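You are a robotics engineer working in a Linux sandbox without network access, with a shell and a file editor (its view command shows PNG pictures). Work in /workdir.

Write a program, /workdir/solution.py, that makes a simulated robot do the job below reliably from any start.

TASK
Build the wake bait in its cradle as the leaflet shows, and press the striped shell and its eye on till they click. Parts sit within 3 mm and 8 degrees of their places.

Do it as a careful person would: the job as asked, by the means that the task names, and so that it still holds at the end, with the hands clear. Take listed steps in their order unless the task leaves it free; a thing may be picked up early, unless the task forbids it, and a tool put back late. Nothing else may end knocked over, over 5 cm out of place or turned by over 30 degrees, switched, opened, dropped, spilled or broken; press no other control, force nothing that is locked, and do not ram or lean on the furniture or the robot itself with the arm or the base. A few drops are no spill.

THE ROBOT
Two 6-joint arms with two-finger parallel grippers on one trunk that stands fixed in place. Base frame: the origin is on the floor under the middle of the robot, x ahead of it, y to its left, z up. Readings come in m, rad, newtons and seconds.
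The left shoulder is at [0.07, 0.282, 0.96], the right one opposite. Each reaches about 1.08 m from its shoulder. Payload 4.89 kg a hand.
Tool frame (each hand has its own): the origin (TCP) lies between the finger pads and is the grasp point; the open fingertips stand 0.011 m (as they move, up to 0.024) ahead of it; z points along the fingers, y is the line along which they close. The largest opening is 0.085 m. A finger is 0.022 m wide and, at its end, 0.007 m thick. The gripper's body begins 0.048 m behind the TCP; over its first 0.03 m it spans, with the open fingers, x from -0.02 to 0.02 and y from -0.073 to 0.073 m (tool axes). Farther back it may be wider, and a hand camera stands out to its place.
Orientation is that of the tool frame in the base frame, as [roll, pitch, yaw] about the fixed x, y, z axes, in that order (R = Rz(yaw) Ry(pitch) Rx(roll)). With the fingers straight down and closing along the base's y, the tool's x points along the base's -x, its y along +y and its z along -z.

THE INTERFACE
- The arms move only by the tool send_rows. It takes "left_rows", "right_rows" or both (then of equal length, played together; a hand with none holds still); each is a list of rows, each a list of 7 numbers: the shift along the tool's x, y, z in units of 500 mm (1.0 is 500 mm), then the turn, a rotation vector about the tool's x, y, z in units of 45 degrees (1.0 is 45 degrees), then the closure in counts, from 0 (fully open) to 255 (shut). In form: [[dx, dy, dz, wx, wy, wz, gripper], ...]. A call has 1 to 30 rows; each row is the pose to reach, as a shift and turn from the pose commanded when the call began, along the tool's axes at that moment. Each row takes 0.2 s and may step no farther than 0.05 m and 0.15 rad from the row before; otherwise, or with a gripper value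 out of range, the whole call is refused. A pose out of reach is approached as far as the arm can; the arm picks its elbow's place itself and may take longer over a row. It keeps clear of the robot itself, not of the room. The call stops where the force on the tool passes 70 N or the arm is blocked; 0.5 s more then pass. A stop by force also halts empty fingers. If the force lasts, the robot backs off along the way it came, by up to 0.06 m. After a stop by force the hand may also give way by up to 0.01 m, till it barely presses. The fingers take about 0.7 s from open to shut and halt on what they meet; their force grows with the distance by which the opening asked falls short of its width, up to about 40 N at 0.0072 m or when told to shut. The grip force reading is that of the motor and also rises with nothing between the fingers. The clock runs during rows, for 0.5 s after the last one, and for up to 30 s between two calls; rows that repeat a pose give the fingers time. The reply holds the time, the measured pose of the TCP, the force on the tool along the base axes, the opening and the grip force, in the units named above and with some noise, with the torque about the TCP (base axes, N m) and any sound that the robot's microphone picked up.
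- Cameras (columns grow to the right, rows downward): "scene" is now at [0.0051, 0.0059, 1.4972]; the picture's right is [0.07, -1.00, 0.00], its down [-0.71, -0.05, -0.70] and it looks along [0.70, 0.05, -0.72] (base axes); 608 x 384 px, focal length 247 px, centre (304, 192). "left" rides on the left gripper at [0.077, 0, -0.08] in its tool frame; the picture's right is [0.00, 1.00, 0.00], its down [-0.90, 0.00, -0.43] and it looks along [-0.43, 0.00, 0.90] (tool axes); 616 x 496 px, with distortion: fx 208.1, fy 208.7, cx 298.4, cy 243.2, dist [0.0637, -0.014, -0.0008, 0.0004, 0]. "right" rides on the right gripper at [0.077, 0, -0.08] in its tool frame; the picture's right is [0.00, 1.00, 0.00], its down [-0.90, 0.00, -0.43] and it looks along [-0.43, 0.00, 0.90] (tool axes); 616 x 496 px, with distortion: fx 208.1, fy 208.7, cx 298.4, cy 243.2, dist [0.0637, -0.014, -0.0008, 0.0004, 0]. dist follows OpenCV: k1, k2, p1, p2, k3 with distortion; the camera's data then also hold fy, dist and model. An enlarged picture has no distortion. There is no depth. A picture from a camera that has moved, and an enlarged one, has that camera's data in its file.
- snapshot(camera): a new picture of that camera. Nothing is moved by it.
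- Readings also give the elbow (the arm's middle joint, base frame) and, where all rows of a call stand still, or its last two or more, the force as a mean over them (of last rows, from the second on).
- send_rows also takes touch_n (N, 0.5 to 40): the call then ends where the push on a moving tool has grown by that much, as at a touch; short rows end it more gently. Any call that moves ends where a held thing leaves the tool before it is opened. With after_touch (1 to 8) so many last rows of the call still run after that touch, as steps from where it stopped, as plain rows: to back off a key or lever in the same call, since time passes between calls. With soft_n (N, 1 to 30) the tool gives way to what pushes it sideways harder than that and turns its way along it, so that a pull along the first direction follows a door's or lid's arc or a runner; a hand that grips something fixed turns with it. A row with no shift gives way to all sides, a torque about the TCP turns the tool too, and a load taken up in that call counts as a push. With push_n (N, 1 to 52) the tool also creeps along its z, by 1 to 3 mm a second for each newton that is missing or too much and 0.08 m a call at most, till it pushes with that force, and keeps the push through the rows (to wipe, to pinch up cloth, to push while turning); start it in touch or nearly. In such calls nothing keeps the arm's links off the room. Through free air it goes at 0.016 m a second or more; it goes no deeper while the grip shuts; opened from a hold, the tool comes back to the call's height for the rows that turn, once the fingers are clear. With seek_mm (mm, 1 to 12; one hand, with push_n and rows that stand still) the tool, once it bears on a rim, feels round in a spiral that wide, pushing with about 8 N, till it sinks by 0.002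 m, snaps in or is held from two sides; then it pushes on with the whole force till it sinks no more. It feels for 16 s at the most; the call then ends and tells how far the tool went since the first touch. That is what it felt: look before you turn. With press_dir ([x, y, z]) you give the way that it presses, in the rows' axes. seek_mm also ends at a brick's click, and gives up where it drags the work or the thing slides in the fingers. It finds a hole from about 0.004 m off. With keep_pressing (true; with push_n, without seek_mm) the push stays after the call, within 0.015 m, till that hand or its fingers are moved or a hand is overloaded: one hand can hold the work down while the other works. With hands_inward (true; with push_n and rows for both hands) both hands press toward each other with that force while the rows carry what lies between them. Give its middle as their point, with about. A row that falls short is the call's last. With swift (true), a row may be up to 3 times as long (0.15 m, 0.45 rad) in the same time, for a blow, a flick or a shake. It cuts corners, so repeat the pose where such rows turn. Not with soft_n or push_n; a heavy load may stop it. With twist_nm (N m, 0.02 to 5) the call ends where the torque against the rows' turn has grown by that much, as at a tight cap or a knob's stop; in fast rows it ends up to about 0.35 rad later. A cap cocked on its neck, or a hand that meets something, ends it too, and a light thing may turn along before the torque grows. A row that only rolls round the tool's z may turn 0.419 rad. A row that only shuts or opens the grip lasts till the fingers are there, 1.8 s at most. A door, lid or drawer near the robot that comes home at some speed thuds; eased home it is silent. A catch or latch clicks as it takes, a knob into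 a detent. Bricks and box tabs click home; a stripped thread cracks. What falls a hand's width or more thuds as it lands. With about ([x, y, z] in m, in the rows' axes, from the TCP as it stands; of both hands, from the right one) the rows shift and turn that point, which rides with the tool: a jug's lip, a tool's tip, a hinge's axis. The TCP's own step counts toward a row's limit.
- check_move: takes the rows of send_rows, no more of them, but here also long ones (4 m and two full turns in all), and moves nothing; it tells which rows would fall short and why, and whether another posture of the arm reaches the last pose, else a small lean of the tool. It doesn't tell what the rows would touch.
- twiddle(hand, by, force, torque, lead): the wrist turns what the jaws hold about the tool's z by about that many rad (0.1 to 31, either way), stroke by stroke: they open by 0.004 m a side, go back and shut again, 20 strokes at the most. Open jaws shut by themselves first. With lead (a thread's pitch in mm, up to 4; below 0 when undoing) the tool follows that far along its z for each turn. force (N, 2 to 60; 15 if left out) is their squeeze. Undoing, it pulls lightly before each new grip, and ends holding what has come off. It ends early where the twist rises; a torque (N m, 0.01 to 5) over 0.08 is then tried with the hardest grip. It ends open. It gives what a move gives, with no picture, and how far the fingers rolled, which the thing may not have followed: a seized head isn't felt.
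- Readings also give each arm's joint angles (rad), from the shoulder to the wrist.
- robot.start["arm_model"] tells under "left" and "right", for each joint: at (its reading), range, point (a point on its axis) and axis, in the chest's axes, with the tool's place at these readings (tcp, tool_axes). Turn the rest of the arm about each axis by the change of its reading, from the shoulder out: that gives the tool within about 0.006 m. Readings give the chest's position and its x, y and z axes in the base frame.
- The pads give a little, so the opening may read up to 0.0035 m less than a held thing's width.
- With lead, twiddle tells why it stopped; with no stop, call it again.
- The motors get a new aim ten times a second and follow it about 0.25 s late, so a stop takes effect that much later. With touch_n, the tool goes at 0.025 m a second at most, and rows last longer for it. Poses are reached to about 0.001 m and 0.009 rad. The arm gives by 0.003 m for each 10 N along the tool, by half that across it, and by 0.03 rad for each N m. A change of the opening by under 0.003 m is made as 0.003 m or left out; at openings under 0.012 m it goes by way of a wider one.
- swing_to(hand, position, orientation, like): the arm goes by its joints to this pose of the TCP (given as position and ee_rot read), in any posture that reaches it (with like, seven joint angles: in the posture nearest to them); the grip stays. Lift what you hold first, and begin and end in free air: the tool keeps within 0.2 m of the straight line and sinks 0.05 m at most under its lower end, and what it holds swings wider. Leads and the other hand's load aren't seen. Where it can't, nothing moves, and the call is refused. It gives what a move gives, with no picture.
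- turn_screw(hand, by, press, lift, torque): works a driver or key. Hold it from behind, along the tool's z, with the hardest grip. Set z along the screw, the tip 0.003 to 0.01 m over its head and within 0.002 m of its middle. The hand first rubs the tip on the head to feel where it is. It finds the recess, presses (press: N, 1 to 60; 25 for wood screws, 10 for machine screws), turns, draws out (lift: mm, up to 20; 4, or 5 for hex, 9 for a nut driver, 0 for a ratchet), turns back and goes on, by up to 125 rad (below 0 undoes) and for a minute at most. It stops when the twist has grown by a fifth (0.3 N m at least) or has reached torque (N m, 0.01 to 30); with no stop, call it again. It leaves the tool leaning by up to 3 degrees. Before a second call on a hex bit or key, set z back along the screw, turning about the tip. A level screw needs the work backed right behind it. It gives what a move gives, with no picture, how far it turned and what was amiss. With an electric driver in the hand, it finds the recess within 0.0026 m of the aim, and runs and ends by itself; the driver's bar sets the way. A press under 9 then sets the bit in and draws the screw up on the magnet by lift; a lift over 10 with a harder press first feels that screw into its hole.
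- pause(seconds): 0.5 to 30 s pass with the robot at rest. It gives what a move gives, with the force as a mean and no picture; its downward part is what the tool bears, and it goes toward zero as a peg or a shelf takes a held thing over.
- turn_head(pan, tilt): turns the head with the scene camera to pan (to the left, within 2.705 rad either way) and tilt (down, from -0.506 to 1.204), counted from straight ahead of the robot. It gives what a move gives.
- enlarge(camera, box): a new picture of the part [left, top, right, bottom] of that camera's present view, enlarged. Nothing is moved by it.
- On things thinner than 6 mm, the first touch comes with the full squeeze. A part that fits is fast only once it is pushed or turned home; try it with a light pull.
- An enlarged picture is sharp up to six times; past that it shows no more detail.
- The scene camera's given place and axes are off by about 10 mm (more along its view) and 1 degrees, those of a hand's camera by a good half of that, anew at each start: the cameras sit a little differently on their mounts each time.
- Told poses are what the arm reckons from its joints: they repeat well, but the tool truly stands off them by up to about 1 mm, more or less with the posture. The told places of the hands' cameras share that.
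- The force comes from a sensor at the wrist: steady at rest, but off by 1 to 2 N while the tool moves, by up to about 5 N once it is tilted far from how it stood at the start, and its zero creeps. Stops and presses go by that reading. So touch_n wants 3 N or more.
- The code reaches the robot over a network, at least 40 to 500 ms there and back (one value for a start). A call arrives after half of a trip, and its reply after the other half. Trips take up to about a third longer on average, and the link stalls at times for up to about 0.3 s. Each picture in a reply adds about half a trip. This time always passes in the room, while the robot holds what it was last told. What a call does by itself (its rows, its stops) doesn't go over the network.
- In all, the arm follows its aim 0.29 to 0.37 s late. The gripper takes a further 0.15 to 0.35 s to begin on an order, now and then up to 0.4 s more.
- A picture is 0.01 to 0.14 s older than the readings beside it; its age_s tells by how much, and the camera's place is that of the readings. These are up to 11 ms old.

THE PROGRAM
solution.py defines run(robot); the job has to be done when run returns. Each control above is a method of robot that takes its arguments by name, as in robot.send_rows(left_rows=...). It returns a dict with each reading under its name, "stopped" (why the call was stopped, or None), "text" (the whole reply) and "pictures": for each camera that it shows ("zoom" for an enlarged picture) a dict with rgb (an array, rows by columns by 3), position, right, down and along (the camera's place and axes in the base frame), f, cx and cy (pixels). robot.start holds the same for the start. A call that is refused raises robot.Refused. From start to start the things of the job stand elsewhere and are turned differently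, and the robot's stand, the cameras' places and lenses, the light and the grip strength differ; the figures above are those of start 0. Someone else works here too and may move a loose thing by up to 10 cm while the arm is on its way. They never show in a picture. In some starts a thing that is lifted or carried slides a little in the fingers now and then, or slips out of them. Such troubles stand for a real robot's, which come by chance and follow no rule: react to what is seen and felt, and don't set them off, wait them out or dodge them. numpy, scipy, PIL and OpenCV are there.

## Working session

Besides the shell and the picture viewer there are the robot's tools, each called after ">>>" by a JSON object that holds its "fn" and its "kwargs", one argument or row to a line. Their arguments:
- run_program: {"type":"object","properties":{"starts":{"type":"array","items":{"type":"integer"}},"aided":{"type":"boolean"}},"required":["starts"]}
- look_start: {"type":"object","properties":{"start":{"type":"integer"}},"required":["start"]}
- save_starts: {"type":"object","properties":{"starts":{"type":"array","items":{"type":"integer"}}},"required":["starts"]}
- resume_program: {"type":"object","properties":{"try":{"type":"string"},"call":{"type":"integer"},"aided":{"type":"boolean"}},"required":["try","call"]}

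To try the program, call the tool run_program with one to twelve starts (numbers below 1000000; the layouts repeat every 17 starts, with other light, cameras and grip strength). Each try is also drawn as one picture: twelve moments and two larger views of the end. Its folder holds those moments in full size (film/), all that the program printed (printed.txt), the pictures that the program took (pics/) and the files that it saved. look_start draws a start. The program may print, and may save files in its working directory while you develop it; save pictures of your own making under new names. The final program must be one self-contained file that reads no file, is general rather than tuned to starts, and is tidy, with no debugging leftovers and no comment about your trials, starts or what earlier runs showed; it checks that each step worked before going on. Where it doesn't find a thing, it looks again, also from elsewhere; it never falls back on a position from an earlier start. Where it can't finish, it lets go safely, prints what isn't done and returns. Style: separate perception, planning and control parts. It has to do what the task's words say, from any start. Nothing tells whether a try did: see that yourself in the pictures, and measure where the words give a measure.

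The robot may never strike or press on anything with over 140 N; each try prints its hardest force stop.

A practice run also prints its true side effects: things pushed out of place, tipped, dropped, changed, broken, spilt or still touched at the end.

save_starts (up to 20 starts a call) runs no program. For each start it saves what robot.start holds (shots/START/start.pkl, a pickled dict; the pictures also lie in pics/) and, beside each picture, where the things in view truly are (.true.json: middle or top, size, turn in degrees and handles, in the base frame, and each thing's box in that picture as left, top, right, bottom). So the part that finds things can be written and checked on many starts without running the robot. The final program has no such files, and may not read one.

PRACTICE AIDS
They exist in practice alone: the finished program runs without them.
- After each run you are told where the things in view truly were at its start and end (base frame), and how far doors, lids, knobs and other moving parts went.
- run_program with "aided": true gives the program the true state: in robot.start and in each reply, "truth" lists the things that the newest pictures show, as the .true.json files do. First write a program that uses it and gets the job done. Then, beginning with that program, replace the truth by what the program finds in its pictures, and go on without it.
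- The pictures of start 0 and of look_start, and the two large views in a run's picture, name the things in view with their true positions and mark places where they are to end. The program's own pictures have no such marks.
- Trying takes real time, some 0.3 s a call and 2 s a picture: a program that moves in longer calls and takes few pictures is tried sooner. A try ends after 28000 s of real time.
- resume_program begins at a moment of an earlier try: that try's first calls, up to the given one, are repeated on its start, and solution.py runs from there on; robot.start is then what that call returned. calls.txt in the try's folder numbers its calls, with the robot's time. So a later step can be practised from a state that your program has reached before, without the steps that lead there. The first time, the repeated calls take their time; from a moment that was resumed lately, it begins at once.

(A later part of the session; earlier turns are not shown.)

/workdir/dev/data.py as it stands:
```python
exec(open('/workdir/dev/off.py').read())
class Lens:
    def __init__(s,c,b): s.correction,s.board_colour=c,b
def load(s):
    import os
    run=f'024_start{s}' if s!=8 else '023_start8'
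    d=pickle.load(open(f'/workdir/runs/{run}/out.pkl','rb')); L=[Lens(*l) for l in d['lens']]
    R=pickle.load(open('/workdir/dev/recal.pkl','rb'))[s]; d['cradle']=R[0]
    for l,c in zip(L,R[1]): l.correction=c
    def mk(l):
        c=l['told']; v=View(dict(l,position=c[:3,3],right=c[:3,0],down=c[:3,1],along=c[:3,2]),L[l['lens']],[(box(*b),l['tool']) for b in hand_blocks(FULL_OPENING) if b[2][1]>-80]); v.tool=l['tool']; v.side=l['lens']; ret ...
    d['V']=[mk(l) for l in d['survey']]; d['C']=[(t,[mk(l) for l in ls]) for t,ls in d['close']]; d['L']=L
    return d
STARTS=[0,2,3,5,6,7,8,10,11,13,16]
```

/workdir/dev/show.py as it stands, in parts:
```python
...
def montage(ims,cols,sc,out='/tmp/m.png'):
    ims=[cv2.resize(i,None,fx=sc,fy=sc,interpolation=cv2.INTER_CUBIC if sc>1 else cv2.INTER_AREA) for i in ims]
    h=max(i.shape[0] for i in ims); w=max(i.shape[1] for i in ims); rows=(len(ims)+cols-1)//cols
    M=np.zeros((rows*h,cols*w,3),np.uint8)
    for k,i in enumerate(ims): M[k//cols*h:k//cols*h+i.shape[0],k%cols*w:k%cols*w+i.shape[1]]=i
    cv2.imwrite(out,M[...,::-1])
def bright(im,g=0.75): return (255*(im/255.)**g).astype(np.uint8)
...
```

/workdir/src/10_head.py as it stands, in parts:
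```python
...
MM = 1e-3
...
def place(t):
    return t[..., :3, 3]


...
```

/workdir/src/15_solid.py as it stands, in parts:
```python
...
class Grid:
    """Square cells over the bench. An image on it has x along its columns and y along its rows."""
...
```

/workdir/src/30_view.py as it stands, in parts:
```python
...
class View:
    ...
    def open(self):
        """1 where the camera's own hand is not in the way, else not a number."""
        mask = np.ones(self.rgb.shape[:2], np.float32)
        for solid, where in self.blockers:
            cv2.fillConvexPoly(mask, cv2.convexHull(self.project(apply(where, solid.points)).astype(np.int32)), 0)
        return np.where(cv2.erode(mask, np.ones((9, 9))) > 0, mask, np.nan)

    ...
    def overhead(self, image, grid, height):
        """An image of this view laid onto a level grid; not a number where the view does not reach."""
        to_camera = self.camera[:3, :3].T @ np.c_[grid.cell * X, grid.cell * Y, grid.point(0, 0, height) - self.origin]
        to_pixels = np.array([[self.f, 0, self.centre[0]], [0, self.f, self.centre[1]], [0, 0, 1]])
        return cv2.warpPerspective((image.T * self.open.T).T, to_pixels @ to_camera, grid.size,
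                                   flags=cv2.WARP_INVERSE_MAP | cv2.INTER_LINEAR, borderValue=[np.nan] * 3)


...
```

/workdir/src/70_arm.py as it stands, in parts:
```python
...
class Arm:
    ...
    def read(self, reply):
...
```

View /workdir/start0/pics/000_scene.png

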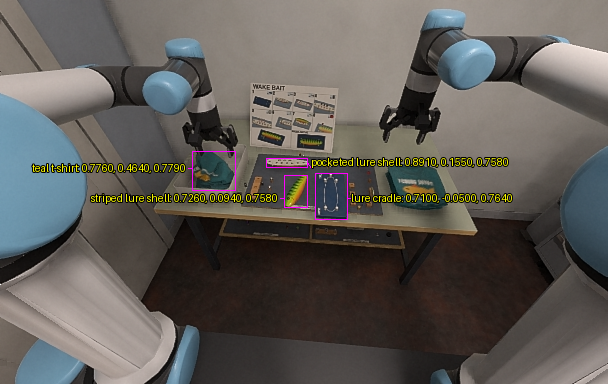

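```bash
cd /workdir; tail -n 60 dev/x7.py dev/x8.py dev/x9.py dev/x10.py dev/x11.py dev/x12.py | cut -c1-260
```

```text
==> dev/x7.py <==
def run(robot):
    L,R,st=setup(robot,'/workdir/runs/012_start1/state.pkl'); S=st['S']; up(L);park(L); a=R; a.jaws(0.085)
    g=shift(0.73,-0.22,0.768)@turn(Z,-np.pi/2)
    P=locate(a,LIP,g,[(0.17,-1.57,-0.4,0.1),(0.18,0,-0.1,-0.1)],0.08,(3,3,2,5,3,3),(3,1.5,0.8,0.5))
    T=pose(apply(P,[0,-0.01,0]))@shift(z=0.005+tip_reach(0.003))@tool_turn(heading(P)-np.pi/2)
    a.jaws(0.014); goto(a,T); a.glide(T,step=0.01,rest=2); tell(a,'at grasp'); a.jaws(0); tell(a,'shut')
    h=inv(a.tool)@P; a.glide(shift(z=0.04)@a.tool,step=0.01); h=held(a,LIP,h,0.08,(2,1,2,1,3,1))
    seat=LIP_SEAT; T=S@seat@inv(h); goto(a,T); a.glide(shift(z=0.014)@T,rest=2); h=held(a,LIP,h,0.08,(2,1,2,1,3,1))
    S=shell_now(a,S,np.array([-0.05,0,0]))
    G=pose(apply(S,[-0.063,-0.015,0]))@turn(Z,heading(S))@shift(y=-0.0165); T=G@inv(h); pts=apply(h,np.array([[0,0.008,-0.0075],[0,0.024,-0.0075]]))
    a.glide(shift(z=0.009)@T,step=0.005); home_in(a,shift(z=0.009)@T,pts); f0=a.force
    a.glide(shift(z=-0.009)@a.tool,step=0.001,touch_n=4); tell(a,'touch'); print(desc(inv(G)@a.tool@h),a.force-f0)
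    a.jaws(0.012); up(a,0.87); show_truth(a,'lip','pocketed'); a.jaws(0.085)
    g=shift(0.891,-0.085,0.748)@turn(Z,np.radians(-92)); e=apply(g,[-0.07,0.007,0.014])
    P=locate(a,STRIPED,g,[(0.2,0,-0.1,-0.3),(0.2,0,-0.55,0.2),(0.2,1.57,-0.55,0.2)],0.22,(5,5,2,1,1,3))
    for v in[(0.16,0,0,-0.4),(0.16,0,-0.3,0.1),(0.16,1.57,-0.3,0.1),(0.16,-1.2,0,0.1),(0.16,-2.3,0.2,0.2)]:
        if aim(a,e,*v): shot(a,'socket',e,0.06)
    st['S']=S; st['P']=P; st['closure']={x.side:x.closure for x in(L,R)}; save(**st)

==> dev/x8.py <==
def run(robot):
    L,R,st=setup(robot,'/workdir/runs/015_start1/state.pkl'); S=st['S']; a=R; a.closure=255
    h=pose([9.6e-3,.18e-3,28.45e-3],Rotation.from_euler('xyz',[179.4,-.11,90.02],degrees=True).as_matrix())
    for dx,dy in((0,-1.5),(0.6,-1.5),(-0.6,-1.5),(0,0)):
        S=shell_now(a,S,np.array([-0.05,0,0]))
        G=pose(apply(S,[-0.063,-0.015,0]))@turn(Z,heading(S))@shift(y=-0.0165); T=G@shift(dx*MM,dy*MM)@inv(h); pts=apply(h,np.array([[0,0.008,-0.0075],[0,0.024,-0.0075]]))
        a.glide(shift(z=0.009)@T,step=0.005); home_in(a,shift(z=0.009)@T,pts); f0=a.force
        for i in range(9):
            a.play([shift(z=-0.001)@a.tool]*2); print(place(inv(G)@a.tool@h)*1e3,(a.force-f0).round(1),end=' | ')
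            if (a.force-f0)[2]>9: break
        print(); shot(a,'low',apply(G,[0,0.015,0]),0.06)
        a.glide(shift(z=0.014)@T,step=0.003,rest=2); h=held(a,LIP,h,0.08,(2,1,2,1,3,1))
    save(**st)

==> dev/x9.py <==
def run(robot):
    L,R,st=setup(robot,'/workdir/runs/015_start1/state.pkl'); S=st['S']; a=R; a.closure=255
    h=pose([9.6e-3,.18e-3,28.45e-3],Rotation.from_euler('xyz',[179.4,-.11,90.02],degrees=True).as_matrix())
    h=held(a,LIP,h,0.08,(2,1,2,1,3,1)); S=shell_now(a,S,np.array([-0.05,0,0]))
    G=pose(apply(S,[-0.063,-0.015,0]))@turn(Z,heading(S))@shift(y=-0.0165); T=G@inv(h); pts=apply(h,np.array([[0,0.008,-0.0075],[0,0.024,-0.0075]]))
    a.glide(shift(z=0.009)@T,step=0.005); home_in(a,shift(z=0.009)@T,pts); f0=a.force
    a.glide(shift(z=-0.009)@a.tool,step=0.001,touch_n=4); tell(a,'touch'); print(desc(inv(G)@a.tool@h),a.force-f0)
    a.jaws(0.012); up(a,0.87); show_truth(a,'lip','pocketed'); a.jaws(0.085)
    P=locate(a,LIP,G,[(0.17,-1.57,-0.4,0.1),(0.18,0,-0.1,-0.1)],0.08,(3,3,3,10,3,3),(3,1.5,0.8,0.5)); print('lip in shell',desc(inv(S)@P))
    P=locate(a,STRIPED,st['P'],[(0.2,0,-0.1,-0.3),(0.2,0,-0.55,0.2)],0.22,(5,5,2,1,1,3))
    T=pose(apply(P,[-0.01,0,0])*[1,1,0]+[0,0,0.7485+0.001+tip_reach(0.053)])@tool_turn(heading(P))
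    a.jaws(0.066); goto(a,T); a.glide(T,step=0.01,rest=2); tell(a,'at grasp'); a.jaws(0.043); tell(a,'shut')
    h=inv(a.tool)@P; a.glide(shift(z=0.06)@a.tool,step=0.01); tell(a,'lifted'); h=held(a,STRIPED,h,0.14)
    T=S@inv(h); goto(a,T,0.05); a.glide(shift(z=0.025)@T,rest=2); h=held(a,STRIPED,h,0.14); shot(a,'over',apply(S,[-0.06,0,0]),0.12)
    S=shell_now(a,S,np.array([-0.07,0,0]),[(STRIPED.solids[0],a.tool@h)])
    st['S']=S; st['h']=h; st['closure']={x.side:x.closure for x in(L,R)}; save(**st)

==> dev/x10.py <==
def run(robot):
    L,R,st=setup(robot,'/workdir/runs/017_start1/state.pkl'); S=st['S']; a=R; h=st['h']
    a.play([a.tool]*2); v=shot(a,'held',apply(a.tool@h,[-0.06,0,0]),0.12)
    import dataclasses
    f=fit(dataclasses.replace(STRIPED,tint=None),a.tool@h,[v],(2,1,0.6),(2,1,2,2,4,2),frame=a.tool); h=inv(a.tool)@f.pose; print('held',desc(h),f.support)
    T=S@inv(h); pts=apply(h,np.array([[-0.08,0,0],[0.07,0,0]]))
    a.glide(shift(z=0.014)@T,step=0.005); home_in(a,shift(z=0.014)@T,pts); f0=a.force
    for i in range(18):
        a.play([shift(z=-0.001)@a.tool]*2); print(place(inv(S)@a.tool@h)*1e3,(a.force-f0).round(1),end=' | ')
        if (a.force-f0)[2]>6: break
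    print(); shot(a,'low',apply(S,[-0.06,0,0]),0.12); show_truth(a,'shell')
    a.jaws(0.066); up(a,0.87); show_truth(a,'shell','lip')
    for vw in ((0.2,-1.57,-0.5,0.1),(0.2,0,-0.6,0.1)):
        aim(a,place(S),*vw); shot(a,'on',place(S),0.22)
    a.jaws(0); T=pose(apply(S,[-0.01,0,0.0175+0.012+tip_reach(0)]))@tool_turn(heading(S)); goto(a,T); a.glide(T,step=0.01,rest=2); f0=a.force
    a.glide(shift(z=-0.016)@a.tool,step=0.001,touch_n=4); tell(a,'touch'); print(place(inv(S)@a.tool@shift(z=tip_reach(0)))*1e3)
    for n in (10,15,20,25,30,40,50):
        a.play([a.tool]*6,push_n=n); tell(a,'push %d'%n); print(place(inv(S)@a.tool@shift(z=tip_reach(0)))*1e3); show_truth(a,'striped')
        if 'click' in a.reply['text']: print(a.reply['text']); print(a.reply.keys()); break
    up(a,0.87); a.jaws(0.085); show_truth(a,'shell','lip','eye')
    for vw in ((0.2,-1.57,-0.5,0.1),(0.2,0,-0.6,0.1)):
        aim(a,place(S),*vw); shot(a,'on',place(S),0.22)
    st['S']=S; st['h']=h; st['closure']={x.side:x.closure for x in(L,R)}; save(**st)

==> dev/x11.py <==
import dataclasses
SOCKET=np.array([-64.7,7,15.3])*MM
STRIPED2=dataclasses.replace(STRIPED,tint=None)
def heard(a): return [l for l in a.reply['text'].split('\n') if 'heard' in l]
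def run(robot):
    L,R,st=setup(robot,'/workdir/runs/018_start1/state.pkl'); S=st['S']; a=R
    V=[]
    for vw in ((0.15,0,-0.1,-0.3),(0.15,0,-0.6,0.1),(0.15,1.3,-0.4,0.1),(0.15,-1.3,-0.1,0.1)):
        if aim(a,apply(S,SOCKET),*vw): shot(a,'socket',apply(S,SOCKET),0.05); V.append(shot(a,'lure',apply(S,[-0.03,0,0]),0.18))
    f=fit(STRIPED2,S,V,(2,1,0.6),(2,2,1,2,1,1),frame=S); print('lure',desc(inv(S)@f.pose),f.support); S=f.pose
    P=locate(a,EYE,shift(0.778,-0.183,0.755),[(0.15,0,-0.1,-0.1),(0.15,1.3,-0.4,0.1)],0.05,(3,3,2,3,3,1),(3,1.5,0.8,0.5))
    T=pose(place(P))@shift(z=-0.001+tip_reach(0.014))@tool_turn(heading(S))
    a.jaws(0.024); goto(a,T); a.glide(T,step=0.008,rest=2); tell(a,'at grasp'); a.jaws(0.009); tell(a,'shut')
    h=inv(a.tool)@P; a.glide(shift(z=0.06)@a.tool,step=0.02); h=held(a,EYE,h,0.05)
    G=pose(apply(S,SOCKET+[0,0,0.0025]),(S@DOWN@h)[:3,:3]); T=G@inv(h); goto(a,T,0.04); a.glide(shift(z=0.010)@T,rest=2); h=held(a,EYE,h,0.05); shot(a,'over',apply(S,[-0.06,0,0.01]),0.12)
    T=G@inv(h); pts=apply(h,np.array([[0,0,-0.0065]]))
    a.glide(shift(z=0.007)@T,step=0.005); home_in(a,shift(z=0.007)@T,pts); f0=a.force; shot(a,'near',apply(S,SOCKET),0.05)
    for i in range(12):
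        a.play([shift(z=-0.001)@a.tool]*2); print(place(inv(G)@a.tool@h)*1e3,(a.force-f0).round(1),heard(a),end=' | ')
        if (a.force-f0)[2]>6: break
    print(); shot(a,'low',apply(S,SOCKET),0.05); show_truth(a,'striped','eye')
    a.jaws(0.022); up(a,0.87); show_truth(a,'striped','eye'); shot(a,'released',apply(S,SOCKET),0.05)
    a.jaws(0); T=pose(apply(S,SOCKET+[0,0,0.009+0.008+tip_reach(0)]))@tool_turn(heading(S)); a.glide(T,step=0.01,rest=2); f0=a.force
    a.glide(shift(z=-0.016)@a.tool,step=0.001,touch_n=4); tell(a,'touch'); print(place(inv(S)@a.tool@shift(z=tip_reach(0)))*1e3)
    for n in (10,15,20,25,30,40,50):
        a.play([a.tool]*6,push_n=n); print('push',n,a.force.round(1),heard(a),place(inv(S)@a.tool@shift(z=tip_reach(0)))*1e3); show_truth(a,'striped','eye')
        if heard(a): print(a.reply.keys()); break
    up(a,0.87);up(a,0.87); a.jaws(0.085); show_truth(a,'shell','lip','eye')
    for vw in ((0.15,0,-0.1,-0.3),(0.15,0,-0.8,0.1)):
        if aim(a,apply(S,SOCKET),*vw): shot(a,'done',apply(S,SOCKET),0.05)
    st['S']=S; st['h']=h; st['closure']={x.side:x.closure for x in(L,R)}; save(**st)

==> dev/x12.py <==
def meet(A,B,hA,hB,at):
    # part pose such that both tools are comfortable
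    rs=Rotation.random(6000,random_state=0).as_matrix(); P=pose(at,rs); TA,TB=P@inv(hA),P@inv(hB)
    sc=np.minimum(np.minimum(A.kin.room(TA),B.kin.room(TB)),0.03)*10-np.maximum(TA[:,2,2],TB[:,2,2])
    L,R=(TA,TB) if A.side=='left' else (TB,TA)
    sc+=0.5*(R[:,1,2]-L[:,1,2])+0.2*(L[:,2,0]+R[:,2,0])-10*(np.minimum(A.kin.room(TA),B.kin.room(TB))<0.01)
    i=sc.argmax(); print('meet',sc[i],TA[i,:3,2],TB[i,:3,2],A.kin.room(TA[i]),B.kin.room(TB[i])); return P[i]
def handover(A,B,hA,hB,w):
    P=meet(A,B,hA,hB,[0.66,0.02,0.96]); up(A,0.96)
    print(A.glide(P@inv(hA),rest=2)); tell(A,'giver'); B.jaws(w+0.012)
    T=P@inv(hB); print(B.glide(T@shift(z=-0.12))); print(B.glide(T@shift(z=-0.025),step=0.02,rest=2)); tell(B,'near')
    v=shot(B,'meet',place(P),0.08); shot(A,'meet',place(P),0.08)
    f=fit(SLUG,P,[v],(2,1,0.6),(1,1,1,1,1,1),[(box(*b),A.tool) for b in hand_blocks(w)]); print('seen',desc(inv(P)@f.pose),f.support)
    print(B.glide(T,step=0.003,rest=2,touch_n=5)); tell(B,'at'); print(desc(inv(T)@B.tool)); shot(B,'meet',place(P),0.08)
    A.robot.snapshot(camera='scene')
    B.jaws(w-0.005); tell(B,'shut'); A.read(B.reply); tell(A,'giver')
    A.jaws(w+0.012); tell(A,'opened'); print(A.glide(A.tool@shift(z=-0.08),step=0.01)); B.read(A.reply); tell(B,'has'); h=held(B,SLUG,hB,0.06); park(A); return h
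def run(robot):
    L,R,st=setup(robot); park(L); park(R); w=0.011
    P=shift(0.645,-0.021,0.7575)
    T=P@shift(z=0.002+tip_reach(w))@tool_turn(0); L.jaws(w+0.012); goto(L,T); L.glide(T,step=0.008,rest=2); L.jaws(w-0.005); tell(L,'shut'); h=inv(L.tool)@P; up(L,0.9); h=held(L,SLUG,h,0.06)
    top=inv(shift(z=0.002+tip_reach(w))@DOWN)
    h=handover(L,R,h,top@turn(X,np.pi),w)
    side=inv(shift(z=0.005)@DOWN@turn(Y,np.pi/2)@shift(-0.008,0,0.004-tip_reach(w)))
    side=inv(shift(z=0.005)@DOWN@turn(Y,-np.pi/2)@shift(-0.008,0,0.004-tip_reach(w))) if 0 else side
    print(desc(side),apply(side,[0,0,0.005])*1e3,apply(side,[0,0,-0.009])*1e3)
    if abs(apply(side,[0,0,-0.009])[0])<0.012: side=inv(shift(z=0.005)@DOWN@turn(Y,np.pi/2)@shift(0.008,0,0.004-tip_reach(w))); print(desc(side))
    h=handover(R,L,h,side,w)
    h=handover(L,R,h,top@turn(X,np.pi),w)
    show_truth(R,'slug'); save()
```

```bash
cd /workdir; cat > /tmp/a.py <<'E'
exec(open('/workdir/dev/data.py').read())
ims=[]
for s in (0,3,6,8,13,16):
    d=load(s); B=pickle.load(open('/workdir/dev/boards.pkl','rb'))[s]
    g=Grid(place(B),(0.27,0.40),1*MM)
    L=np.array([v.overhead(v.soft,g,0.755) for v in d['V']])
    im=np.nan_to_num(np.nanmedian(L,0)).astype(np.uint8)
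    ims.append(bright(np.ascontiguousarray(im.transpose(1,0,2)[::-1,::-1])))
montage(ims,2,1)
E
python3 /tmp/a.py 2>&1 | tail -3
```

```text
/tmp/a.py:7: RuntimeWarning: All-NaN slice encountered
  im=np.nan_to_num(np.nanmedian(L,0)).astype(np.uint8)
```

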